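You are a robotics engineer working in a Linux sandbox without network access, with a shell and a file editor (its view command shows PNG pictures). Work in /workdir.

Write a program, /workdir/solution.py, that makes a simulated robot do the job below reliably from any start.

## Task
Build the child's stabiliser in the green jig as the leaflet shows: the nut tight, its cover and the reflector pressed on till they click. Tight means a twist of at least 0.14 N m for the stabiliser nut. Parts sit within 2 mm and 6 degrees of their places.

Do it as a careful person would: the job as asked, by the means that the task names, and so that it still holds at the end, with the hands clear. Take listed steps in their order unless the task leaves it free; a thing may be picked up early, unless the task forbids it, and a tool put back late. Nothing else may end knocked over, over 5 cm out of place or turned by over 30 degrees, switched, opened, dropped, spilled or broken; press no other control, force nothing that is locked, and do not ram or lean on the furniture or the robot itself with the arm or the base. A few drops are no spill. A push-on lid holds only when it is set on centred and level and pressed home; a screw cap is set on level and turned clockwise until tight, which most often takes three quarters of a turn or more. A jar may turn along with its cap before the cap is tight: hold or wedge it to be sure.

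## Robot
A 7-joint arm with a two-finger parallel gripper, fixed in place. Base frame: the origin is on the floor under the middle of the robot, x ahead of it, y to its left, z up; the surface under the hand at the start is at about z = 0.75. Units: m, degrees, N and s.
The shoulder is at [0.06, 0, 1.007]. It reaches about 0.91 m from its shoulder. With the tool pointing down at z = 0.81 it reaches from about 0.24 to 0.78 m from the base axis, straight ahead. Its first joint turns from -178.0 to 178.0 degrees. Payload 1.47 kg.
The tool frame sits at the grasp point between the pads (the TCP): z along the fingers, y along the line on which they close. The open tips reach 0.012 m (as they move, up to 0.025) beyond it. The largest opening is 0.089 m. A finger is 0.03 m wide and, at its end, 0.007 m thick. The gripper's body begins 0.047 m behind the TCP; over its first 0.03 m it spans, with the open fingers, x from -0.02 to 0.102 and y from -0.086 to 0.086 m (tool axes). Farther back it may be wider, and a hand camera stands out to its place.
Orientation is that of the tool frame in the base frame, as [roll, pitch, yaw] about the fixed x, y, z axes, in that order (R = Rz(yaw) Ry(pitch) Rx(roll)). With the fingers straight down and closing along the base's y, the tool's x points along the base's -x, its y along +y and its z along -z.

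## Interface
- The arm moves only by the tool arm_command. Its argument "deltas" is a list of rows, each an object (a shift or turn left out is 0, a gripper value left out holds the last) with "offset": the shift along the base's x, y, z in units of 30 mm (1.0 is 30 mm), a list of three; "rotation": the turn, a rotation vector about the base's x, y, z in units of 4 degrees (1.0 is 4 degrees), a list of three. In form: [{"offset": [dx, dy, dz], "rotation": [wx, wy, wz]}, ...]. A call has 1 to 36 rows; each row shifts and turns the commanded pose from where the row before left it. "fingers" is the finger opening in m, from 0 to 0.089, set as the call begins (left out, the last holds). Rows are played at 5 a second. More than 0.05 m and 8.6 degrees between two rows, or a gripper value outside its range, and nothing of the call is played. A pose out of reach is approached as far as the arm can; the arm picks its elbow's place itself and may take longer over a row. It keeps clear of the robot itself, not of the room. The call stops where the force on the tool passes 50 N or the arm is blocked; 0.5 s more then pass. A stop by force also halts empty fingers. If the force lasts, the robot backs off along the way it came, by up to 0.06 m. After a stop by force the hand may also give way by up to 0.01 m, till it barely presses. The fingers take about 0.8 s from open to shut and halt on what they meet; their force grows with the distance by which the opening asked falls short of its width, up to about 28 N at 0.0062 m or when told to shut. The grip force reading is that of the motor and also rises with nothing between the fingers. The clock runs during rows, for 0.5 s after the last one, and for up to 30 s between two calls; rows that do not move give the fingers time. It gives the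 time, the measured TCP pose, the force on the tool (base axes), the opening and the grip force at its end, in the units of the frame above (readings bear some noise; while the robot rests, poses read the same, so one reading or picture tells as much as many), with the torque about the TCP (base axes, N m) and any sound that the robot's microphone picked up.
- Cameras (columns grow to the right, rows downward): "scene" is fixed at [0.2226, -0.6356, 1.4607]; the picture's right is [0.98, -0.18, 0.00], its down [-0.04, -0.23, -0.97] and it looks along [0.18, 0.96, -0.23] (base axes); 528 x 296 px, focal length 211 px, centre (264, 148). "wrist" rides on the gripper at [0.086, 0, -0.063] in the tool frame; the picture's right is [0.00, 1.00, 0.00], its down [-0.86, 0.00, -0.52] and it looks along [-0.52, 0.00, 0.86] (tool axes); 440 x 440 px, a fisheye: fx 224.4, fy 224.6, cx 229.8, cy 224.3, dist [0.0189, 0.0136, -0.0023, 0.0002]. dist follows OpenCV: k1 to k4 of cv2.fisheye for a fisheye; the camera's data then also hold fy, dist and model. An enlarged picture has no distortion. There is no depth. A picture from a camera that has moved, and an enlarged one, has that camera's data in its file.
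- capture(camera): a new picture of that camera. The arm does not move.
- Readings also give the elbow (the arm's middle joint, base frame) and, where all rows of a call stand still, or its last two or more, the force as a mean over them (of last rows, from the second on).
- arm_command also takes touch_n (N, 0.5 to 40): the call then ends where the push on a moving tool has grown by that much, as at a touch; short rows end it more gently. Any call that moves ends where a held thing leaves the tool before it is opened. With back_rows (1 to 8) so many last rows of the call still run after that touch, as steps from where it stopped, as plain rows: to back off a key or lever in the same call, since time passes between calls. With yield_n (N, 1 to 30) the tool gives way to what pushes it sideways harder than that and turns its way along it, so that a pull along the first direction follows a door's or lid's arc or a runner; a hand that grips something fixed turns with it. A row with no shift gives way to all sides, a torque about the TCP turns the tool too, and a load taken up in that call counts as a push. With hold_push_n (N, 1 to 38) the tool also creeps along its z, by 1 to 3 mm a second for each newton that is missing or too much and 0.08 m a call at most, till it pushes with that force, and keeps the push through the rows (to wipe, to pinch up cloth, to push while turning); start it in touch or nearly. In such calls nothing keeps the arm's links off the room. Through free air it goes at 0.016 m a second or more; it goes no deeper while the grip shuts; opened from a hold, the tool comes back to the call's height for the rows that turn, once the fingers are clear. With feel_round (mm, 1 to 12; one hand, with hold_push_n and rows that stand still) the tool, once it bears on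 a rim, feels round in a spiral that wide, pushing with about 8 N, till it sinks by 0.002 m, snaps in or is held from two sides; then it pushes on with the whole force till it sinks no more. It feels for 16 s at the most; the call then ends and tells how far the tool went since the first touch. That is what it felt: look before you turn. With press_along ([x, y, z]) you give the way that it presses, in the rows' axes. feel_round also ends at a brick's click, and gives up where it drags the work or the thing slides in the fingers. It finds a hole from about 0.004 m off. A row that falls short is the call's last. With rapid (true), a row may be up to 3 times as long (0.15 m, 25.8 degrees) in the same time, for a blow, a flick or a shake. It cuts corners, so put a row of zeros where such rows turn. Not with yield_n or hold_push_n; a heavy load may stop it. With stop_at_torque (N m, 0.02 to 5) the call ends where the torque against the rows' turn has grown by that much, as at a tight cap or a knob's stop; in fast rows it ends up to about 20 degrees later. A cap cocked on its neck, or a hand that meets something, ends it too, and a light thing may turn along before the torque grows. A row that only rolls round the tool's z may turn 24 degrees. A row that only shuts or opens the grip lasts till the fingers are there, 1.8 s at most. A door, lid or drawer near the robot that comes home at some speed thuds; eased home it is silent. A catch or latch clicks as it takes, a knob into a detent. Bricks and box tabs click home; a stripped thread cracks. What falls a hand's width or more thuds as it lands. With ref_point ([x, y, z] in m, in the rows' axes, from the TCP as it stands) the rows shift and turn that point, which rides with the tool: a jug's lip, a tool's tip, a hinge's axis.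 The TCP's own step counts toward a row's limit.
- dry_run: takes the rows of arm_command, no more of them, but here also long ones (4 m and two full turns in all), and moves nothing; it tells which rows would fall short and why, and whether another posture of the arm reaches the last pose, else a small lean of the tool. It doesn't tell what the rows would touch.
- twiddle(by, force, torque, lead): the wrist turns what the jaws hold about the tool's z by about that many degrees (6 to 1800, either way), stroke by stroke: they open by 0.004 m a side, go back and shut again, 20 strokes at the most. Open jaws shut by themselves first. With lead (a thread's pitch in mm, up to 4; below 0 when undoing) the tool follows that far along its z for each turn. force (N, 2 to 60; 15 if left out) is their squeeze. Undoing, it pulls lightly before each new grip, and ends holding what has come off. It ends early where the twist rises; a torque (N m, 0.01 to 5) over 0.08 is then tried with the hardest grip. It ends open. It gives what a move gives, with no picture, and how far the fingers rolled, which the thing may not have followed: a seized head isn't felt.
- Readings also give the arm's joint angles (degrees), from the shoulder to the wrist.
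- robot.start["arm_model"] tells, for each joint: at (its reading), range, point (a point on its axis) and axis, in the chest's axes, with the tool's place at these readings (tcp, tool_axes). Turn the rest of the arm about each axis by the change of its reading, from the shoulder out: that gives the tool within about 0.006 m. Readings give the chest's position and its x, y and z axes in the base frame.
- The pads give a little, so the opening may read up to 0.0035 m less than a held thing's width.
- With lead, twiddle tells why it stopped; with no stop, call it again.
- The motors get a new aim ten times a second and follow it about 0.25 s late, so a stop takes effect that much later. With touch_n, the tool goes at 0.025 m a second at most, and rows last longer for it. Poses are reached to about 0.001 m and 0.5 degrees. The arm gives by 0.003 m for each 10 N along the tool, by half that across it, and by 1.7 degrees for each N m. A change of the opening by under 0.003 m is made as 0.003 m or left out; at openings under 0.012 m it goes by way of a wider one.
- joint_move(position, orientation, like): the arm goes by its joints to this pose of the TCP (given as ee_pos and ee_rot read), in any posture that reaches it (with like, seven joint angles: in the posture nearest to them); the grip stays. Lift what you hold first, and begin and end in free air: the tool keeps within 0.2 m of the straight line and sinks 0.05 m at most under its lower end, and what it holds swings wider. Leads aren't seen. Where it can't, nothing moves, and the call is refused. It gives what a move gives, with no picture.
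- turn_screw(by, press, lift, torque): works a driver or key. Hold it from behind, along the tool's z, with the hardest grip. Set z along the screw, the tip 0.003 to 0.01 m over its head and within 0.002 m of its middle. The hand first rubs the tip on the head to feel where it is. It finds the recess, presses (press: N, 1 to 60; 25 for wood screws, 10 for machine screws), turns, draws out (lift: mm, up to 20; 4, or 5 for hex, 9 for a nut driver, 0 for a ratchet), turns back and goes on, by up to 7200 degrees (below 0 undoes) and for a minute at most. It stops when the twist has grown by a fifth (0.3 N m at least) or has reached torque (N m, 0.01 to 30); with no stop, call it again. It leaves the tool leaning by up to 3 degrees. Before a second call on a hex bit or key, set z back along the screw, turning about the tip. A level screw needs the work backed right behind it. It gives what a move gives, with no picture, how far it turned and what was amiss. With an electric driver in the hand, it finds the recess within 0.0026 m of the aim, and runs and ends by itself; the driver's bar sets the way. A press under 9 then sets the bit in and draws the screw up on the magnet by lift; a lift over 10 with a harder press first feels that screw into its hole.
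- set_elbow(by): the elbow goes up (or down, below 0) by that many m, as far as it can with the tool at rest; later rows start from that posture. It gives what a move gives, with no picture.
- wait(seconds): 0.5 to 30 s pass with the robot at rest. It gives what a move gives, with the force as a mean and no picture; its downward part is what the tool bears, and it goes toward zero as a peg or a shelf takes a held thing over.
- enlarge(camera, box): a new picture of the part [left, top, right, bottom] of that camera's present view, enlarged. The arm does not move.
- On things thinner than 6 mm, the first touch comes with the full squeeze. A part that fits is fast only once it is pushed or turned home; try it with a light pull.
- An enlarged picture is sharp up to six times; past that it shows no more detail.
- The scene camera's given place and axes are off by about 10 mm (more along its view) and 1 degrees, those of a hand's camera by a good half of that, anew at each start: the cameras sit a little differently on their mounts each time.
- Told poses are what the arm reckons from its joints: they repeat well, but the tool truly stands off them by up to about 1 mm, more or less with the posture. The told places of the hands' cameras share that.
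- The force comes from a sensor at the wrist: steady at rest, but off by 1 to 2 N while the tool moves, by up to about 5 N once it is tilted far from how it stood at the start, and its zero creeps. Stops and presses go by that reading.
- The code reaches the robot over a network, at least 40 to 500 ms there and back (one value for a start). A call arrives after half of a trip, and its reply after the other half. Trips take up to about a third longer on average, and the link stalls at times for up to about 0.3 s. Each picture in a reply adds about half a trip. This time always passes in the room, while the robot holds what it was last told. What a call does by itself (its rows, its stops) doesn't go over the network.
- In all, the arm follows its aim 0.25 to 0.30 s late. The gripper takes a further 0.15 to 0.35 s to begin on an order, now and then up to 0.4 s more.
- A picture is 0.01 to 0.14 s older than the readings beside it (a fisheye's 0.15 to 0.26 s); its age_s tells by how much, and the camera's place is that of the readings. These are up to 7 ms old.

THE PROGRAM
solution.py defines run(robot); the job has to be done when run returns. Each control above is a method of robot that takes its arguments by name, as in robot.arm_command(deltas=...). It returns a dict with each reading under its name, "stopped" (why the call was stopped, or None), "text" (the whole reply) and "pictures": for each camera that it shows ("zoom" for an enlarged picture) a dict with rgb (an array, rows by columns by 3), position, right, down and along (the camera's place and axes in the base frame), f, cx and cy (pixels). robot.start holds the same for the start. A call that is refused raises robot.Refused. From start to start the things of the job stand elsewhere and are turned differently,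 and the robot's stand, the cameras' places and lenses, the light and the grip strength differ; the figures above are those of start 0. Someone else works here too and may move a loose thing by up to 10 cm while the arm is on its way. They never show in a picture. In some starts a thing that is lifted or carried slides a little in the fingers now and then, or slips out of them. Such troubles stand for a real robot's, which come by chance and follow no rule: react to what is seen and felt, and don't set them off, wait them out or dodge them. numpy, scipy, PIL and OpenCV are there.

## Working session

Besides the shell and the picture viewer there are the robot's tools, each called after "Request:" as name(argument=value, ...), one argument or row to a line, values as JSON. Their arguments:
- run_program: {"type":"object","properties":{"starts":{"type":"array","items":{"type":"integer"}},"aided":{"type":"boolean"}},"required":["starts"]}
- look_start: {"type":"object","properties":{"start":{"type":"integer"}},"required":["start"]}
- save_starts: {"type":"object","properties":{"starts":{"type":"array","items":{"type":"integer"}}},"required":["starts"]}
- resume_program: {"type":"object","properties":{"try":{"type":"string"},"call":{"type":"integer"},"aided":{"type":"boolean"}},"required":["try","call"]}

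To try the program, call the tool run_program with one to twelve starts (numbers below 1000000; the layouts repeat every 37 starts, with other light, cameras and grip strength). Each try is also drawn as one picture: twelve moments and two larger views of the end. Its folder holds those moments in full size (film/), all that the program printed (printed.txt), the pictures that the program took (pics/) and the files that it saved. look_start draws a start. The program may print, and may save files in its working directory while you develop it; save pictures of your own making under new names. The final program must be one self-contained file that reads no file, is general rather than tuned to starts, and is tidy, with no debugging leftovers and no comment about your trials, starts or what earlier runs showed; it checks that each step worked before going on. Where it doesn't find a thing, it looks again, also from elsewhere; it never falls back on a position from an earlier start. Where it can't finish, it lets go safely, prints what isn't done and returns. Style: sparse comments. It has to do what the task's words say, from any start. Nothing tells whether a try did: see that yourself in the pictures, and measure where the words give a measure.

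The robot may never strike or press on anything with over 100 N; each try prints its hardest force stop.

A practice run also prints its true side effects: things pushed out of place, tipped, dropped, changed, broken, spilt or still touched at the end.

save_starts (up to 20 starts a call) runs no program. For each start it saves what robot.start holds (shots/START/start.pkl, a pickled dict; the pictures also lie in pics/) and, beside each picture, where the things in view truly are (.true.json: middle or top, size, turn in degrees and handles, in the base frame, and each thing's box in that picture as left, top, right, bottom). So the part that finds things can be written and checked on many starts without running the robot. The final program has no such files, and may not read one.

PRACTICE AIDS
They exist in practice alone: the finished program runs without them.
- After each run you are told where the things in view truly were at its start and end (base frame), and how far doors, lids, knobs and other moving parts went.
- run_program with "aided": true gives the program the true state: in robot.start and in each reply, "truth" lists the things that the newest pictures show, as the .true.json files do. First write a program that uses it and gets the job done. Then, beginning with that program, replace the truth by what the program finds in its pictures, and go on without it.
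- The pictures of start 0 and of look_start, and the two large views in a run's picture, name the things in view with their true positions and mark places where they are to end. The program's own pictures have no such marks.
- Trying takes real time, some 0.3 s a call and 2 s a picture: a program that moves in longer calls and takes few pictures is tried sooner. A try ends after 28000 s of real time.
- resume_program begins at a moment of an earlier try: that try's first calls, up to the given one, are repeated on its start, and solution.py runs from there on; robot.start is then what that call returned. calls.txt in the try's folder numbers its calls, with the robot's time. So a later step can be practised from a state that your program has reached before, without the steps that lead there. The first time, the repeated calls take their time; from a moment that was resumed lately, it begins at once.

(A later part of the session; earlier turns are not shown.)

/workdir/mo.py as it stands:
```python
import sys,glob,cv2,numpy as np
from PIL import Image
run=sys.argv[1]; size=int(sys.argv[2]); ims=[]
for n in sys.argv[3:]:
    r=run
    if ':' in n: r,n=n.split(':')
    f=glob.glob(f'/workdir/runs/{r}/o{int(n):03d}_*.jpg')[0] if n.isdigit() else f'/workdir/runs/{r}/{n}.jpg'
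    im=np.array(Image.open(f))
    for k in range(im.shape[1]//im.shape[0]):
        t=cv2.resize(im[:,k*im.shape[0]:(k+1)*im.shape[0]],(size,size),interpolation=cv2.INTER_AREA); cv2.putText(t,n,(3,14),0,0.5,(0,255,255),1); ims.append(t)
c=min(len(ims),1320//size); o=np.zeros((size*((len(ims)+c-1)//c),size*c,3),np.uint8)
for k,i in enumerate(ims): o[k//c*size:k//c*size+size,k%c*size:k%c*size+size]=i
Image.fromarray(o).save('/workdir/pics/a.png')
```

View /workdir/runs/044_start22/film.png

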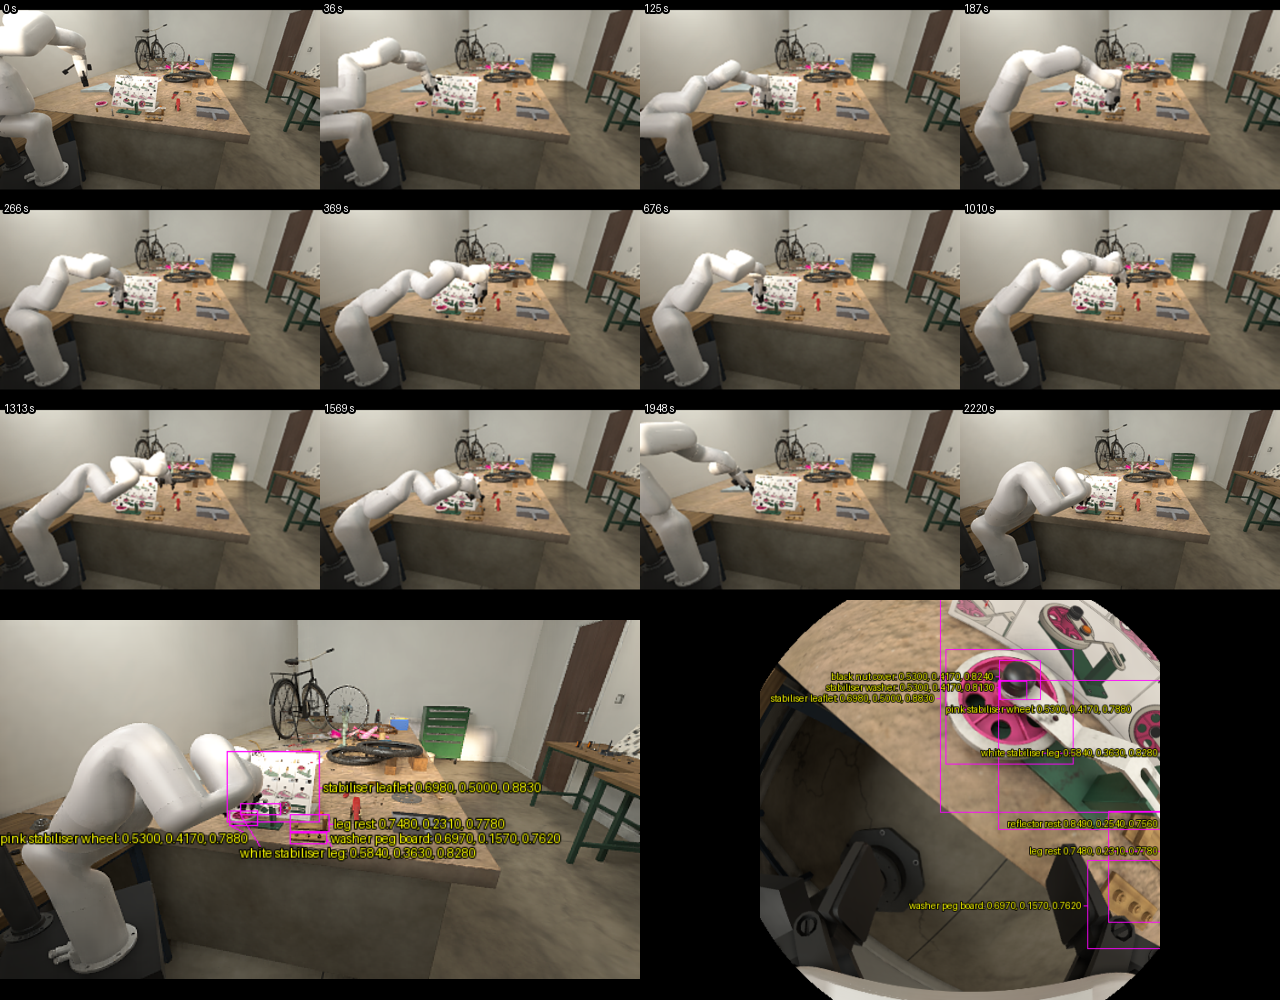

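View /workdir/runs/044_start25/film.png

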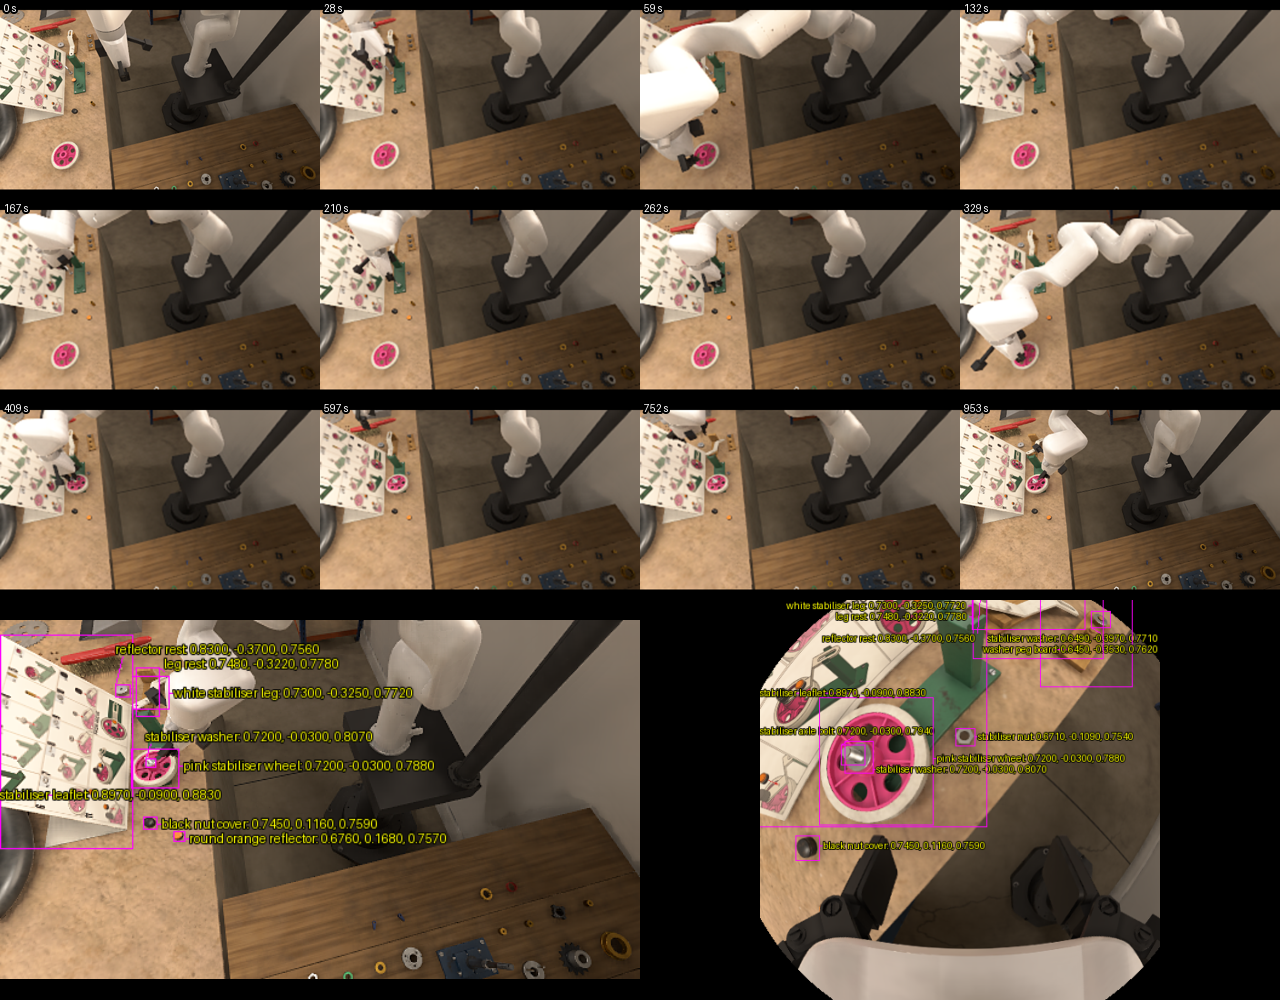

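```bash
cd /workdir; cat lg.sh; for r in 22 23 24; do echo == $r; grep -E "survey|calibrate" runs/044_start$r/log.txt | cut -c1-260; done; ./lg.sh 044_start22 170 | sed -n '/press_home cover/,$p' | head -60
```

```text
#!/bin/bash
grep -vE "^     o[0-9]+ (pinpoint|measure|regauge) .* (0\.[6-9][0-9]|1\.00) |regauge cpu|measure cpu|pick (bolt|washer|bush|wheel|leg|nut|cover|refl)|reply [0-9.]+ +\{'hardest|survey cpu|calibrate cpu" runs/$1/log.txt | sed 's/  */ /g; s/\[ /[/g; s/ \]/]/g' | cut -c1-${2:-130}
== 22
  calibrate cpu 4.9 (array([530.1, 416.8, 749.7]), np.float64(-45.0))
  survey cpu 55.9 bolt[-42,-83,0] wash[256,-69,20] wash[301,-67,20] wash[346,-62,20] bush[-207,-50,0] whee[-252,85,0] leg[214,15,20] nut[26,49,0] cove[81,-82,0] refl[309,154,0] clutter 242 bulk 661
== 23
  calibrate cpu 4.9 (array([354.2, 382.3, 749.2]), np.float64(-44.9))
  survey cpu 82.5 bolt[-59,-4,0] wash[262,-69,20] wash[307,-65,20] wash[218,-74,20] bush[-99,-50,0] whee[-300,115,0] leg[232,37,20] nut[-15,-44,0] cove[164,67,0] refl[-94,-53,0] clutter 496 bulk 1148
== 24
  calibrate cpu 5.0 (array([389.4, 417.4, 750. ]), np.float64(-45.1))
  survey cpu 57.2 bolt[129,-41,0] wash[275,-57,20] wash[363,-48,20] wash[320,-53,20] bush[-21,-41,0] whee[-279,28,0] leg[226,21,20] nut[-129,-50,0] cove[-147,7,0] refl[351,112,0] clutter 266 bulk 686
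  survey cpu 4.0 refl[351,110,0] clutter 291 bulk 709
[694s] press_home cover
 o080 best_of reflector 0.89 [308.9 154.3 0.2] lean 0 moved [0.1 0.1 -0.1]
 o081 best_of reflector 0.89 [308.9 154.3 0.2] lean 0 moved [0.1 0.1 -0.1]
 plan_pick cpu 0.1 reflector None
 plan_pick cpu 1.8 reflector None
[700s] drag reflector
 plan_drag cpu 10.1 None
 TROUBLE in pick the fingers cannot close on the reflector where it lay s1
[713s] seek reflector
 o082 LOCATE reflector guess [309.6 154.5 0.] 0.54 [308.6 154.5 6.7] lean 8
 o083 best_of reflector 0.53 [308.5 154. -0.7] lean 8 moved [-0.1 0.2 0.]
 plan_pick cpu 0.1 reflector None
 plan_pick cpu 2.1 reflector None
[760s] drag reflector
 plan_drag cpu 12.5 None
 TROUBLE in pick the fingers cannot close on the reflector where it lay s2
[776s] seek reflector
 o084 LOCATE reflector guess [309.6 154.8 0.] 0.58 [308.9 153.9 7.5] lean 9
 o085 best_of reflector 0.58 [308.7 153.4 -0.] lean 9 moved [0. 0.2 0.2]
 plan_pick cpu 0.2 reflector None
 plan_pick cpu 2.0 reflector None
[822s] drag reflector
 plan_drag cpu 12.5 None
 TROUBLE in pick the fingers cannot close on the reflector where it lay s3
[838s] seek reflector
 o086 LOCATE reflector guess [307.7 155.1 0.] 0.58 [309. 155. 6.1] lean 10
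 o087 LOCATE reflector guess [309. 16.5 0.] 0.00
 o088 LOCATE reflector guess [350.9 5.5 0.] 0.00
 POSTURE False [-36. 46. 46. 96. -8. 33. -56.] [42. 40. -91.]
 o089 LOCATE reflector guess [213.8 10.5 0.] 0.00
 o090 LOCATE reflector guess [273.2 111.8 0.] 0.33 [280.7 106.3 68.1] lean 110
 POSTURE False [-20. 55. 41. 76. -8. 43. -60.] [37. 48. -85.]
 o091 LOCATE reflector guess [284.7 10.8 0.] 0.00
 POSTURE False [-40. 25. 60. 130. 9. 21. -65.] [54. 31. -104.]
 o092 LOCATE reflector guess [159.2 -25.3 8.] 0.33 [154.5 -26.9 16.9] lean 92
 POSTURE False [-41. 33. 48. 117. 4. 23. -60.] [51. 32. -99.]
 o093 LOCATE reflector guess [353.2 -54.3 0.] 0.00
 POSTURE False [41. 54. 58. 64. -41. 54. -5.] [16. 47. -32.]
 o094 best_of reflector 0.91 [309.6 156.9 -1.] lean 10 moved [-0.2 -0.2 -0.4]
 plan_pick cpu 0.2 reflector None
 plan_pick cpu 2.0 reflector None
[1206s] drag reflector
 plan_drag cpu 10.4 None
 TROUBLE in pick the fingers cannot close on the reflector where it lay s4
[1220s] seek reflector
 POSTURE False [-10. 59. 43. 74. -43. 33. 2.] [20. 27. -34.]
 POSTURE False [-9. 56. 42. 80. -44. 30. 7.] [20. 24. -32.]
 o095 LOCATE reflector guess [309.8 154.9 0.] 0.57 [309.2 154.1 8.1] lean 11
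 POSTURE False [-8. 68. 44. 54. -38. 41. -10.] [20. 37. -36.]
 o096 LOCATE reflector guess [351.6 2.3 0.] 0.00
 POSTURE False [-28. 53. 65. 83. -49. 75. -112.] [-0. 61. -138.]
 o097 LOCATE reflector guess [257.4 -67.9 0.] 0.26 [265.8 -68.3 40.7] lean 61
 POSTURE False [-43. 63. 64. 81. -26. 62. -78.] [34. 64. -114.]
 reply 1358.3 {'OOR': 'row 1'} [-22. 45. 28. 82. 13. 59. -100.]
 ELBOW [0.292, -0.1502, 1.119] [0.292, -0.0661, 1.181] [-43. 63. 64. 81. -26. 62. -78.] [-22. 45. 28. 82. 13. 59. -100.] dt 31.6 moved [0.5 -1.1 0.3]
 o098 LOCATE reflector guess [325.7 -75.5 0.] 0.00
 o099 LOCATE reflector guess [158.7 -26.4 8.] 0.23 [151. -21.9 9.2] lean 100
 o100 LOCATE reflector guess [276.6 -83.2 0.] 0.30 [275.8 -82.3 0.8] lean 108
 o101 LOCATE reflector guess [-7.7 -23.7 34.8] 0.00
 o102 LOCATE reflector guess [-31.3 -20.5 34.8] 0.00
```

```bash
cd /workdir; ./lg.sh 044_start24 170 | sed -n '/press_home cover/,$p' | head -110
```

```text
[664s] press_home cover
 o076 best_of reflector 0.41 [351.5 111.6 -0.] lean 0 moved [0. 0.1 0.]
 o077 best_of reflector 0.42 [351.5 111.7 -0.] lean 0 moved [0.2 -0. 0.1]
 TROUBLE in measure the reflector is not where it seemed to be s1
 TROUBLE in pick the reflector is not where it seemed to be 
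[672s] seek reflector
 o078 LOCATE reflector guess [327.9 26.7 0.] 0.26 [329.6 33. 10.7] lean 108
 o079 LOCATE reflector guess [250.1 21.3 0.] 0.34 [244.7 29.5 9.1] lean 91
 o080 LOCATE reflector guess [366.2 -45. 0.] 0.27 [363.4 -50.4 10.] lean 23
 o081 LOCATE reflector guess [322.3 -52.1 0.] 0.29 [335. -38.7 37.9] lean 116
 o082 LOCATE reflector guess [371.6 17.2 0.] 0.30 [361.9 6.9 46.6] lean 98
 o083 LOCATE reflector guess [277.9 -56. 0.] 0.32 [275.5 -52.7 11.2] lean 46
 o084 LOCATE reflector guess [292.8 4.4 0.] 0.30 [298.4 -24.7 44.6] lean 115
 o085 LOCATE reflector guess [36.7 -23.2 34.7] 0.40 [30.7 1.3 42.1] lean 180
 o086 LOCATE reflector guess [388.5 -40.9 0.] 0.28 [363.5 -51.9 7.5] lean 29
 POSTURE False [20. -35. 52. 146. 30. 32. 2.] [-27. 31. 48.]
 o087 best_of reflector 0.25 [30.1 -5.5 49.5] lean 180 moved [0.2 -0.6 0.1]
 TROUBLE in measure the reflector is not where it seemed to be s2
 TROUBLE in pick the reflector is not where it seemed to be 
 POSTURE False [-47. 29. 94. 136. -42. 38. 12.] [10. 29. -28.]
 o088 find_on_axis reflector 0.08 [40.7 0.6 58.5] lean 0 moved [0.5 -0.7 -0.1]
 o089 check_assembly reflector 0.14 [36.9 1.9 59.1] lean 13 moved [-0.9 -2.9 1.4]
[1099s] seek reflector
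 o090 LOCATE reflector guess [274.1 -54.7 0.] 0.29 [274.6 -52.7 11.2] lean 45
 o091 LOCATE reflector guess [289.4 29.5 0.] 0.27 [299. 34.7 0.3] lean 81
 POSTURE False [-116. -39. 117. 104. 39. 62. -102.] [-0. 52. -77.]
 o092 LOCATE reflector guess [342.7 -62.5 0.] 0.31 [366.3 -52. 7.9] lean 29
 o093 LOCATE reflector guess [245.6 34.5 0.] 0.33 [243.5 9.1 7.6] lean 91
 o094 LOCATE reflector guess [242.5 185.9 0.] 0.29 [259.3 205.6 47.6] lean 70
 o095 LOCATE reflector guess [293. -71.4 0.] 0.31 [277.1 -53.2 10.9] lean 47
 POSTURE False [-112. -38. 116. 105. 39. 62. -74.] [0. 52. -48.]
 o096 LOCATE reflector guess [306.9 -40.4 0.] 0.30 [322.8 -55.8 9.1] lean 39
 o097 best_of reflector 0.41 [351.3 111.5 -0.] lean 0 moved [0.1 -0.1 0.1]
 o098 best_of reflector 0.45 [351.3 111.5 -0.] lean 0 moved [-0.1 -0.2 0.]
 TROUBLE in measure the reflector is not where it seemed to be s3
 TROUBLE in pick the reflector is not where it seemed to be 
[1505s] seek reflector
 o099 LOCATE reflector guess [291.9 29. 0.] 0.38 [285.9 37.9 85.1] lean 119
 o100 LOCATE reflector guess [243.2 192.3 0.] 0.27 [248.8 216.6 21.2] lean 73
 POSTURE True [-64. -36. 100. 144. 25. 18. 47.] [-62. 30. 120.]
 o101 LOCATE reflector guess [313.3 -40.8 0.] 0.28 [323.6 -54.8 10.4] lean 49
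 o102 LOCATE reflector guess [325.9 28.2 0.] 0.35 [332.7 32.2 7.8] lean 101
 POSTURE False [-48. 23. 57. 133. 19. 19. -77.] [59. 31. -113.]
 o103 LOCATE reflector guess [362.9 -0.8 0.] 0.35 [372.5 10.8 9.3] lean 78
 o104 LOCATE reflector guess [364.6 -37.2 0.] 0.27 [364.7 -46.1 15.4] lean 16
 o105 LOCATE reflector guess [280.2 -55.7 0.] 0.41 [287.5 -39.9 68.4] lean 124
 o106 LOCATE reflector guess [3. -25.3 34.7] 0.43 [3.9 11.9 42.1] lean 0
 POSTURE False [27. 38. 72. 103. -42. 38. 7.] [20. 32. -35.]
 o107 best_of reflector 0.33 [3.1 4.8 34.7] lean 0 moved [-0.1 -0.9 -0.]
 o108 best_of reflector 0.54 [-17.3 -8.4 34.7] lean 0 moved [-0.1 0. -0.1]
 o109 best_of reflector 0.51 [-13.4 -5.9 35.9] lean 29 moved [-0.1 -0.4 -0.]
 o110 best_of reflector 0.44 [-16.2 -7.8 49.5] lean 180 moved [-0.3 0.1 -0.1]
 TROUBLE in measure the reflector is not where it seemed to be s4
 TROUBLE in pick the reflector is not where it seemed to be 
[1881s] seek reflector
 POSTURE False [-40. 27. 90. 134. -38. 37. 9.] [10. 30. -27.]
 POSTURE False [-7. 40. 75. 105. -42. 69. -17.] [0. 57. -45.]
 POSTURE True [-50. 48. 90. 144. -49. 29. -23.] [57. 31. -109.]
 o111 LOCATE reflector guess [-26.5 14.6 34.7] 0.00
 o112 LOCATE reflector guess [-28.8 -24.2 34.7] 0.00
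 o113 LOCATE reflector guess [5.3 -26.8 34.7] 0.58 [3.1 11.7 42.1] lean 0
 o114 best_of reflector 0.51 [1.6 5.7 34.7] lean 0 moved [-0.8 0.4 -0.2]
 plan_pick cpu 0.5 reflector None
 plan_pick cpu 73.2 reflector None
[1952s] drag reflector
 plan_drag cpu 14.3 None
 reply 2026.5 it turns too hard, or the strokes slip, at about 0.70 N m {'fingers rolled': -29.0, 'strokes': 4} 
 TROUBLE in pick the fingers cannot close on the reflector where it lay s5
[2032s] seek reflector
 o115 LOCATE reflector guess [20. -23.4 34.7] 0.00
 o116 LOCATE reflector guess [-18.3 -25.5 34.7] 0.00
 POSTURE False [-70. -43. 104. 104. 45. 71. 17.] [0. 57. 46.]
 o117 LOCATE reflector guess [27.2 14.1 34.7] 0.00
 POSTURE False [-73. -62. 114. 74. 26. 83. 104.] [-24. 83. 134.]
 POSTURE False [-106. 34. 121. 142. -34. 31. 2.] [27. 29. -47.]
 POSTURE True [-88. 46. 83. 146. -42. 25. -38.] [61. 32. -122.]
 o118 LOCATE reflector guess [280.7 -56.4 0.] 0.42 [290.4 -42.7 70.] lean 125
 o119 LOCATE reflector guess [291.8 28.3 0.] 0.33 [288.2 36.3 9.3] lean 105
 o120 LOCATE reflector guess [313.5 -41.6 0.] 0.30 [321.6 -56. 7.8] lean 32
 o121 LOCATE reflector guess [327.8 27.7 0.] 0.26 [333.4 29.9 2.3] lean 109
 o122 LOCATE reflector guess [357.4 -6.2 0.] 0.29 [359.5 -9.4 44.7] lean 108
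 o123 LOCATE reflector guess [362.5 -42.1 0.] 0.29 [364.3 -50.9 11.] lean 27
 o124 best_of reflector 0.18 [296.5 -36.9 74.2] lean 125 moved [0.3 -0. 0.1]
 o125 best_of reflector 0.29 [323.4 -54.7 -0.] lean 0 moved [-0.2 0.4 -0.]
 o126 best_of reflector 0.31 [322.1 -47.1 1.2] lean 29 moved [0.1 -0. 0.]
 o127 best_of reflector 0.22 [321.6 -56.8 14.8] lean 180 moved [-0.4 0.1 -0.1]
 TROUBLE in measure the reflector is not where it seemed to be s6
 TROUBLE in pick the reflector is not where it seemed to be 
[2423s] seek reflector
 o128 LOCATE reflector guess [221.6 12.2 0.] 0.33 [244.4 9.7 9.2] lean 87
 o129 LOCATE reflector guess [278.4 -55.5 0.] 0.40 [287.2 -39.2 68.6] lean 124
 POSTURE False [-81. 22. 83. 146. 17. 20. -82.] [60. 33. -122.]
 o130 LOCATE reflector guess [323.9 -49.9 0.] 0.28 [322. -55.3 6.6] lean 31
 POSTURE False [-39. 55. 53. 80. -15. 76. -112.] [24. 78. -137.]
 POSTURE False [-70. 24. 69. 138. 13. 19. -76.] [59. 32. -117.]
 o131 LOCATE reflector guess [365. -40.7 0.] 0.31 [363.2 -48.1 8.9] lean 19
 POSTURE False [113. -23. -99. 143. 12. 22. -79.] [57. 34. -119.]
 o132 LOCATE reflector guess [158.9 -23.9 8.] 0.00
 POSTURE False [120. -21. -102. 142. 16. 21. -80.] [58. 33. -118.]
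 o133 LOCATE reflector guess [159.5 23.8 8.] 0.00
 o134 LOCATE reflector guess [351.9 110.7 0.] 0.55 [352.3 114.6 9.1] lean 37
 o135 best_of reflector 0.59 [355.2 117.7 3.1] lean 37 moved [0.2 0.1 0.2]
 plan_pick cpu 0.0 reflector angles [15. 10.] gap 37 room 8.0 pad [12. 0. 22.]
 POSTURE False [145. -72. -99. 84. -66. 69. -20.] [16. 47. -64.]
 reply 2706.0 {'OOR': 'row 1'} [171. -40. -151. 89. -8. 46. -48.]
 ELBOW [0.32, -0.119, 1.0882] [0.283, -0.0091, 1.2041] [145. -72. -99. 84. -66. 69. -20.] [171. -40. -151. 89. -8. 46. -48.] dt 2.1 moved [-0.4 -0.3 0.3]
 o137 support reflector 0.65 [354. 117.7 4.3] lean 37 moved [-0. -0.1 -0.]
[2718s] insert reflector
 reply 2731.6 {'OOR': 'row 20 (row 20: joint 1 at its end (1 is at the shoulder); short by 0.01 m and 4. [175. -69. -89. 84. -76. 110. -22.]
 TROUBLE in insert the move ended early s7
```

```bash
cd /workdir; ./lg.sh 044_start23 150 | grep -vE "POSTURE False|best_of .* (0\.[7-9][0-9]|1\.00)|support .* (0\.[7-9][0-9]|1\.00)" > /tmp/l23; wc -l /tmp/l23; head -24 /tmp/l23;  sed -n '/insert nut/,$p' /tmp/l23 | head -130
```

```text
253 /tmp/l23
 plan_pick cpu 0.6 nut angles [50. 0.] gap 31 room 8.0 pad [12. -0. 21.1]
[126s] put_down
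 plan_rest cpu 0.2 [-126. 10. 0.] lean 0 tool [131. 0.]
 push 3 foot [-125.3 10.5 0.6] F [-0.3 -0.4 0.5] gap 19.2
 plan_pick cpu 2.2 reflector angles [110. 0.] gap 37 room 3.3 pad [-9. 0. 20.9]
 plan_pick cpu 0.3 bolt angles [123. 0.] gap 24 room 8.0 pad [0. 0. 10.9]
[159s] insert bolt
 push 4 foot [-0.3 -0.1 17.] F [-0.6 -0.5 -0.4] gap 10.1
 reply 188.6 {'the tool went since the first touch': [-0.0023, -0.0004, -0.0014]} 
 push feel foot [-1.4 -1.2 11.4] F [2.6 -1.2 8.6] gap 10.1
 push 4 foot [-1.5 -0.9 11.5] F [-0.4 -0.5 0.8] gap 10.1
 o013 find_on_axis bolt 0.93 [-0.2 0.1 12.9] lean 0 moved [0.6 0.1 -0.3]
 plan_pick cpu 1.9 reflector angles [100. 0.] gap 37 room 4.0 pad [0. 0. 20.9]
 plan_pick cpu 0.1 nut angles [150. 0.] gap 31 room 8.0 pad [0. 0. 21.1]
 plan_pick cpu 0.4 washer angles [170. 0.] gap 39 room 7.8 pad [0. 0. 20.4]
[217s] insert first washer
 o021 find_on_axis washer 0.69 [-0.6 0.2 20.3] lean 0 moved [-0.1 0.2 0.]
 plan_pick cpu 2.1 reflector angles [100. 0.] gap 37 room 4.0 pad [0. 0. 20.9]
 plan_pick cpu 0.1 nut angles [150. 0.] gap 31 room 8.0 pad [0. 0. 21.1]
 plan_pick cpu 16.1 bush angles [110. -20.] gap 29 room 2.1 pad [-9. 0. 18.8]
 plan_pick cpu 112.0 bush angles [120. 34.] gap 22 room 0.7 ROUGH pad [-12. 0. 11.]
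[294s] insert bush
 push 4 foot [-0.4 0.3 22.2] F [0. -0.4 0.5] gap 15.2
 o029 find_on_axis bush 0.81 [-0.7 0.7 23.] lean 0 moved [0.4 -0. -1.]
[514s] insert nut
 push 4 foot [0.4 -0. 73.3] F [-0.1 -0.5 0.7] gap 16.7
 o072 find_on_axis nut 0.91 [-0.1 0.1 73.2] lean 0 moved [0.1 0. -0.4]
 reply 602.5 {'fingers rolled': 1110.0, 'strokes': 7} 
 o073 find_on_axis nut 0.97 [0. -0.6 69.3] lean 0 moved [0. -0.1 -0.1]
 reply 689.4 the twist at the wrist rose to the torque asked for {'fingers rolled': 1062.0, 'strokes': 8} 
 o074 find_on_axis nut 0.71 [0.1 -0.4 64.7] lean 1 moved [0.3 -0. -0.6]
 o075 best_of cover 0.41 [161.7 63.9 -0.] lean 0 moved [0.2 0.2 0.1]
 o076 best_of cover 0.41 [161.6 63.9 -0.] lean 0 moved [0.2 0.2 0.1]
 TROUBLE in measure the cover is not where it seemed to be s1
 TROUBLE in pick the cover is not where it seemed to be 
[698s] seek cover
 o077 LOCATE cover guess [164.3 64.8 0.] 0.33 [160.3 71.9 23.3] lean 103
 o078 LOCATE cover guess [99.7 -9. 8.] 0.19 [89.3 -39.4 15.2] lean 67
 o079 LOCATE cover guess [329.3 107.6 0.] 0.00
 o080 LOCATE cover guess [321. 142.1 0.] 0.46 [296.6 118.1 78.6] lean 64
 reply 929.4 {'OOR': "row 7 (row 7: the arm would meet the robot's body; short by 0.007 m and 3.0 degre [-50. -21. 154. 120. -31. 29. 85.]
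 o081 LOCATE cover guess [-369.5 -49.3 0.] 0.50 [-368. -48.1 7.] lean 2
 o082 LOCATE cover guess [-338. 297.7 0.] 0.28 [-338. 298.7 94.6] lean 59
 reply 1016.4 {'OOR': 'row 1'} [-96. -52. 161. 74. 46. 34. -52.]
 ELBOW [0.018, 0.293, 0.9729] [0.1059, 0.258, 1.1481] [-72. -99. 75. 73. 128. 84. -54.] [-96. -52. 161. 74. 46. 34. -52.] dt 2.5 moved [-0.3 -0.2 0.9]
 o083 LOCATE cover guess [-388.9 216.1 0.] 0.00
 o084 LOCATE cover guess [-446.4 202.4 0.] 0.00
 o085 LOCATE cover guess [-479.1 173.9 0.] 0.00
 o086 LOCATE cover guess [-410.6 192.3 0.] 0.00
 o087 LOCATE cover guess [-446.1 233.6 0.] 0.00
 o088 LOCATE cover guess [-495.9 208.2 0.] 0.00
 plan_pick cpu 0.1 cover angles [150. 0.] gap 40 room 8.0 pad [0. 0. 19.]
 o090 pinpoint cover 0.20 [-367.5 -48.1 -1.6] lean 2 moved [0.4 -0.4 -0.1]
 o091 support cover 0.00 [-367.5 -48.1 -1.6] lean 2 moved [-0. -0. -0.]
 o092 pinpoint cover 0.41 [-368.2 -48.1 4.6] lean 2 moved [0.1 -0.3 -5.4]
 o093 pinpoint cover 0.00 [-368.2 -33.6 -1.7] lean 2 moved [-0. 0.1 0.]
 o094 support cover 0.00 [-368.2 -48.1 4.6] lean 2 moved [0. 0. 0.]
 TROUBLE in pick the cover is no longer where it was s2
[1120s] seek cover
 o095 LOCATE cover guess [-271.1 -57.2 0.] 0.48 [-271.8 -55.9 7.2] lean 1
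 reply 1177.3 {'OOR': "row 10 (row 10: the arm would meet the robot's body; short by 0.006 m and 4.0 deg [-44. -8. 154. 137. -48. 28. 98.]
 o096 LOCATE cover guess [-361.5 -126.6 0.] 0.00
 o097 LOCATE cover guess [-447.7 210.1 0.] 0.00
 o098 LOCATE cover guess [-494.4 207.2 0.] 0.00
 o099 LOCATE cover guess [165.3 66.2 0.] 0.36 [160. 74.5 23.5] lean 109
 o100 LOCATE cover guess [-5.2 -23.3 35.1] 0.22 [-22.9 -18.1 43.7] lean 121
 o101 LOCATE cover guess [339.4 110. 0.] 0.00
 plan_pick cpu 0.2 cover angles [140. 0.] gap 40 room 8.0 pad [0. 0. 18.9]
[1416s] insert cover
 push 4 foot [0.5 -0.2 66.1] F [-0.3 -1.2 1.1] gap 25.6
 reply 1436.6 {'heard': 'snap'} 
 push 30 foot [0.6 1.2 61.1] F [-4.1 -5.3 18.9] gap 25.6
 o108 find_on_axis cover 0.99 [0.7 -0. 64.8] lean 0 moved [-0.7 -0. 0.6]
[1441s] press_home cover
 o109 best_of reflector 0.00 [-90.3 -55.5 -0.] lean 0 moved [0. 0. 0.]
 TROUBLE in measure the reflector is not where it seemed to be s3
 TROUBLE in pick the reflector is not where it seemed to be 
[1445s] seek reflector
 o110 LOCATE reflector guess [-20.3 -22.6 35.1] 0.00
 o111 LOCATE reflector guess [-28.5 14.2 35.1] 0.00
 o112 LOCATE reflector guess [20.8 54.4 0.] 0.34 [21.9 86.2 8.8] lean 95
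 reply 1556.9 {'OOR': 'row 1'} [-2. 26. 36. 105. -18. 55. -127.]
 ELBOW [0.3078, -0.082, 1.149] [0.2281, 0.025, 1.252] [-30. 60. 82. 101. -61. 78. -103.] [-2. 26. 36. 105. -18. 55. -127.] dt 2.1 moved [-0.5 0.3 0.1]
 o113 LOCATE reflector guess [165.6 66.2 0.] 0.65 [161.5 63.6 7.7] lean 180
 o114 best_of reflector 0.52 [161.8 63.6 15.2] lean 180 moved [0.1 -0. -0.1]
 plan_pick cpu 1.0 reflector angles [-120. 0.] gap 37 room 1.9 pad [-5. 0. 20.8]
 plan_pick cpu 6.0 reflector angles [-110. 10.] gap 30 room 2.3 ROUGH pad [-9. -0. 21.8]
 o115 pinpoint reflector 0.54 [161.3 63.5 15.5] lean 180 moved [0.2 -0.2 -0.3]
[1594s] put_down
 plan_rest cpu 13.6 [423.9 -38.6 17.6] lean 150 tool [-120. -30.]
 push 3 foot [423.2 -38.8 22.8] F [-0.6 -0.2 0.7] gap 22.8
[1625s] seek reflector
 o117 LOCATE reflector guess [424.3 -32.6 0.] 0.67 [422.7 -33.4 7.5] lean 180
 o118 best_of reflector 0.52 [423. -33.2 15.1] lean 180 moved [0.2 -0. -0.1]
 plan_pick cpu 0.1 reflector angles [70. 60.] gap 37 room 8.0 pad [-12. 0. 22.]
 o119 pinpoint reflector 0.54 [422.4 -33.1 15.5] lean 180 moved [0.2 0.2 -0.4]
[1665s] put_down
 plan_rest cpu 5.7 [538.8 -60.3 11.4] lean 90 tool [-144. -30.]
 push 3 foot [539.3 -59.3 17.1] F [-0.4 -0.5 0.] gap 22.8
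[1695s] seek reflector
 o121 LOCATE reflector guess [542.7 -24.6 0.] 0.69 [543.8 -25.7 7.9] lean 180
 o122 best_of reflector 0.50 [543.4 -25.5 15.3] lean 180 moved [0.1 -0. -0.]
 plan_pick cpu 0.1 reflector angles [60. 60.] gap 37 room 8.0 pad [-12. -0. 21.6]
 o123 pinpoint reflector 0.58 [543.8 -25.3 15.2] lean 180 moved [-0.1 -0.2 -0.]
[1738s] put_down
 plan_rest cpu 4.4 [540. -60.4 11.5] lean 90 tool [-135. -30.]
 push 3 foot [539.9 -61.1 17.2] F [-1. -0.2 0.4] gap 22.4
[1763s] seek reflector
 o125 LOCATE reflector guess [540.9 -46.8 0.] 0.59 [539.6 -54.2 11.9] lean 90
 plan_pick cpu 0.0 reflector angles [44. -20.] gap 37 room 6.6 pad [9. -0. 16.2]
[1831s] put_down
 plan_rest cpu 4.1 [543.6 -55.1 2.4] lean 35 tool [105. 35.]
 push 3 foot [544. -55.5 13.3] F [-1. -0.3 0.5] gap 22.4
[1846s] seek reflector
 o129 LOCATE reflector guess [577.9 -71.9 0.] 0.71 [575.5 -73.7 8.1] lean 180
 o130 best_of reflector 0.53 [575.6 -73.8 15.5] lean 180 moved [0.1 0.1 -0.]
 plan_pick cpu 0.1 reflector angles [50. 60.] gap 37 room 8.0 pad [-12. 0. 21.4]
[1885s] put_down
 plan_rest cpu 4.8 [539.2 -60.4 11.5] lean 90 tool [-141. -30.]
 push 3 foot [540.1 -60.4 17.2] F [-0.6 -0.7 0.] gap 22.8
[1910s] seek reflector
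 o133 LOCATE reflector guess [537.8 -30.7 0.] 0.66 [539.8 -30.8 7.8] lean 180
 o134 best_of reflector 0.49 [540.2 -30.9 15.3] lean 180 moved [-0.1 -0.1 -0.]
 plan_pick cpu 0.1 reflector angles [60. 60.] gap 37 room 8.0 pad [-12. 0. 21.7]
[1952s] put_down
 plan_rest cpu 4.9 [540.3 -60.4 11.5] lean 90 tool [-133. -30.]
 push 3 foot [540.9 -61. 17.1] F [-0.8 -0.6 -0.3] gap 22.8
[1978s] seek reflector
 o137 LOCATE reflector guess [541.8 -26.1 0.] 0.61 [540.9 -25.9 8.1] lean 180
 o138 LOCATE reflector guess [305.3 -63.2 0.] 0.28 [277.4 -65.3 44.4] lean 116
 o139 LOCATE reflector guess [338.4 46.7 0.] 0.26 [344. 58.6 74.9] lean 177
 o140 LOCATE reflector guess [259. -62.2 0.] 0.29 [243.5 -87.5 56.7] lean 90
 o141 LOCATE reflector guess [236.2 -87.3 0.] 0.27 [214.6 -69.8 9.9] lean 46
 o142 LOCATE reflector guess [218.7 -72.4 0.] 0.29 [226.9 -81.1 64.] lean 58
 o143 LOCATE reflector guess [158.8 -25.7 8.] 0.21 [166.7 -18.2 9.8] lean 76
 o144 LOCATE reflector guess [295.4 46.3 0.] 0.45 [294.7 56.9 92.1] lean 120
 POSTURE True [-74. 45. 76. 138. -40. 23. -37.] [61. 31. -119.]
 o145 LOCATE reflector guess [-3.7 -23.4 35.1] 0.23 [16. -32.1 38.] lean 25
 o146 best_of reflector 0.52 [541. -26. 15.6] lean 180 moved [0. 0.1 -0.1]
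 plan_pick cpu 0.1 reflector angles [60. 60.] gap 37 room 8.0 pad [-12. 0. 21.2]
[2422s] put_down
 plan_rest cpu 4.0 [540. -60.4 11.5] lean 90 tool [-135. -30.]
 push 3 foot [540.7 -61.6 17.5] F [-0.2 -0.6 0.9] gap 22.4
[2447s] seek reflector
 o149 LOCATE reflector guess [543. -25.5 0.] 0.67 [543.8 -28. 8.2] lean 180
 o150 LOCATE reflector guess [305.4 -57.3 0.] 0.28 [312.6 -48.8 0.7] lean 98
 o151 LOCATE reflector guess [263.4 -63.4 0.] 0.00
 o152 LOCATE reflector guess [218.1 -71.4 0.] 0.00
 o153 LOCATE reflector guess [158.2 -25.7 8.] 0.00
 reply 2652.5 {'OOR': 'row 1'} [-10. 33. 28. 92. -17. 59. -97.]
 ELBOW [0.292, -0.103, 1.162] [0.26, -0.009, 1.2269] [-35. 54. 70. 89. -52. 74. -78.] [-10. 33. 28. 92. -17. 59. -97.] dt 2.0 moved [0.1 -0.4 0.5]
 o154 LOCATE reflector guess [365.4 40.9 0.] 0.28 [374.2 36.1 18.] lean 117
 o155 LOCATE reflector guess [324.1 46.7 0.] 0.36 [334.2 62.6 67.5] lean 80
 o156 LOCATE reflector guess [-6.6 -25.3 35.1] 0.25 [-18.9 -26.4 35.8] lean 29
```

```bash
cd /workdir; cat off.py | head -60; cat t35.py; sed -n '/def unsnap/,$p' off.py | head -5 >/dev/null
```

```text
import pickle,glob,sys,time
for f in sorted(glob.glob('/workdir/src/*.py')): exec(compile(open(f).read(),f,'exec'))
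np.set_printoptions(precision=2,suppress=True,linewidth=170)
from PIL import Image
def mk(d):
    v=View.__new__(View)
    v.rgb=d['rgb']; v.smooth=cv2.GaussianBlur(v.rgb.astype(np.float32),(0,0),0.8)
    v.told=Frame(*d['told']); v.eye=Frame(*d['eye']); v.tool=Frame(*d['tool']); v.gap=d['gap']; v.focal=d['focal']; v.centre=d['centre']; v.dist=d['dist']
    return v
def load(run):
    L=pickle.load(open(f'/workdir/runs/{run}/log.pkl','rb'))
    L['cal']=[mk(d) for d in L['cal']]
    L['views']=[(mk(a),mk(b)) for a,b in L['views']]
    L['jig']=Frame(*L['jig']); L['leaflet']=Frame(*L['leaflet'])
    return L
RUNS=['009_start0']+[f'010_start{k}' for k in (1,2,4,7,8,9,12,13,16,18)]
def draw(view,pts,img=None,k=2,col=(255,0,0),r=1):
    if img is None: img=cv2.resize(view.rgb,None,fx=k,fy=k,interpolation=cv2.INTER_CUBIC)
    for p in (view.project(pts)+0.5)*k-0.5:
        if np.isfinite(p).all() and abs(p).max()<5000: cv2.circle(img,(int(round(p[0]*8)),int(round(p[1]*8))),r*6,col,-1,cv2.LINE_AA,3)
    return img
def sheet(ims,cols,size=None,out='/workdir/pics/a.png'):
    if size: ims=[cv2.resize(i,(size,int(size*i.shape[0]/i.shape[1])),interpolation=cv2.INTER_AREA if size<i.shape[1] else cv2.INTER_CUBIC) for i in ims]
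    h=max(i.shape[0] for i in ims); w=max(i.shape[1] for i in ims)
    o=np.zeros((h*((len(ims)+cols-1)//cols),w*cols,3),np.uint8)
    for k,i in enumerate(ims): o[k//cols*h:k//cols*h+i.shape[0],k%cols*w:k%cols*w+i.shape[1]]=i
    Image.fromarray(o).save(out)
import json
def pic(path,E=Frame((0,0,0)),gap=88):
    d=json.load(open(path+'.json')); d=dict(d); d['rgb']=np.array(Image.open(path+'.png').convert('RGB'))
    return d
NAMES={'stabiliser axle bolt':BOLT,'stabiliser washer':WASHER,'brass wheel bush':BUSH,'pink stabiliser wheel':WHEEL,'white stabiliser leg':LEG,'stabiliser nut':NUT,'black nut cover':COVER,'round orange reflector':REFLECTOR}
def truth(L):
    o=[]
    for x in L['truth']:
        if x['name'] in NAMES:
            k=NAMES[x['name']]; F=upright((x['centre'][0]*1e3,x['centre'][1]*1e3,x['foot_top_z'][0]*1e3),x['yaw'])
            o.append(Part(k,F*Frame((-76,0,0)) if k is LEG else F))
    return o
def screens(L): return [SHEET.at(L['leaflet']*SHEET_SLOPE),POST.at(L['jig'])]
def survey(run,k):
    d=pickle.load(open(f'/workdir/runs/{run}/survey{k}.pkl','rb')); d['views']=[mk(v) for v in d['views']]; d['jig']=Frame(*d['jig']); d['leaflet']=Frame(*d['leaflet']); return d
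def crop(v,p,r,size=300):
    x,y=v.project(p); h=r*v.scale(p); k=size/2/h
    return cv2.warpAffine(v.rgb,np.array([[k,0,size/2-k*x],[0,k,size/2-k*y]]),(size,size),flags=cv2.INTER_CUBIC)

def unsnap(run,k):
    def un(x):
        if isinstance(x,list): return [un(v) for v in x]
        if isinstance(x,tuple) and x and isinstance(x[0],str):
            if x[0]=='K': return globals()[x[1].upper()]
            if x[0]=='S': return [s for s in STEPS if s.name==x[1]][0]
            if x[0]=='D': return {un(a):un(b) for a,b in x[1]}
            if x[0]=='O':
                o=object.__new__(globals()[x[1]]); vars(o).update({k:un(v) for k,v in x[2].items()}); return o
        return x
    s=un(pickle.load(open(f'/workdir/runs/{run}/s{k}.pkl','rb'))); s.camera.arm=s.arm; return s
from off import *
import copy
from multiprocessing import Pool
cv2.setNumThreads(1)
JIGS=[(0.46,0.346),(0.495,0.452),(0.318,0.489),(0.389,0.488),(0.424,0.382),(0.53,0.42),(0.39,0.35)]
def moved_site(d):
    s=unsnap('039_start19',2); d=np.r_[vec(*d)*1e3-s.jig.p[:2],0]
    s.jig=s.jig.moved(d); s.leaflet=s.leaflet.moved(d); s.bulk=s.bulk+d; s.clutter=s.clutter+d; s.bare[:,:3]+=d
    for p in s.built: p.frame=p.frame.moved(d)
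    for b in s.stands: b.frame=b.frame.moved(d)
    s.held=None; s.loose=[]; s.failed_grips=[]; return s
def one(seed):
    rng=np.random.default_rng(seed)
    while True:
        s=moved_site(JIGS[rng.integers(len(JIGS))]); arm=s.arm
        s.leaflet=s.leaflet.moved(s.jig.R@vec(rng.uniform(-10,8),rng.uniform(-10,5),0))
        a=rng.uniform(0,360); q=upright((340,110,0),a)(rng.uniform(40,105),0,0); p=s.jig(q); dist=norm((p-arm.shoulder)[:2])
        if dist<885 and s.leaflet.local(p)[0]>238 and min(b.distance(p+UP*3) for b in s.stands)>28 and q[0]<425: break
    lean=29*(rng.random()<0.3); R=turn(0,0,rng.uniform(0,360))@turn(0,lean,0)
    F=Frame(p-UP*(REFLECTOR.body@R[2]).min(),R); part=Part(REFLECTOR,F,lean>0); s.loose=[part]
    arm.tool=tool_frame(s.jig(0,0,130),135,0); arm.gap=35; out=[seed,q[:2].round(),round(dist),lean]; t=time.process_time()
    def go(g,load=()): w=s.way_to(g,load); arm.tool=g; return len(w)
    try:
        st='view'; go(s.viewpoint(part.middle+UP*5,170))
        plan=s.plan_pick(part)
        if plan is None or plan.room<3: plan=max(plan,s.plan_pick(part,rough=True),key=lambda plan: plan.room-plan.rough if plan else -9)
        if plan is None: return out+['NOPLAN']
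        out+=[np.round(tool_angles(plan.tool)),round(plan.room,1),'R'*plan.rough,plan.tool.local(F(REFLECTOR.grip)).round(1)]
        arm.gap=plan.gap; st='in'; go(plan.tool.moved(UP*33)); s.loose=[]
        s.held=part; s.grip=squared(plan.tool.inverse()*F,REFLECTOR); arm.gap=23; arm.tool=plan.tool.moved(UP*20)
        if not plan.rough:
            try: st='seat'; f=s.plan_seat(STEPS[-1]); st='out'; out+=[go(s.tool_for(f.moved(UP*18)),s.load())]; return out+['ok',round(time.process_time()-t)]
            except Trouble as e: out+=[st+' '+str(e)]
        st='rest'; f=s.plan_rest(); st='out2'; out+=[go(s.tool_for(f.moved(UP*18)),s.load()),round(f.lean)]
        return out+['ok',round(time.process_time()-t)]
    except (Trouble,Lost) as e: return out+['FAIL',st,str(e)]
if __name__=='__main__':
    with Pool(2) as p: R=p.map(one,eval(sys.argv[1]),1)
    for r in sorted(R,key=lambda r:r[2]):
        if r[-2]!='ok' or r[2]>860 or len(sys.argv)>2: print(*r)
    print(sum(r[-2]=='ok' for r in R),len(R))
```

```bash
cd /workdir; python3 mo.py 044_start23 330 113 117 125 126 127 128 129; ls runs/044_start23/o12[5-9]*
```

```text
runs/044_start23/o125_reflector_locate_58.jpg
runs/044_start23/o126_reflector_best_of_71.jpg
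runs/044_start23/o127_reflector_pinpoint_82.jpg
runs/044_start23/o128_reflector_support_83.jpg
runs/044_start23/o129_reflector_locate_71.jpg
```

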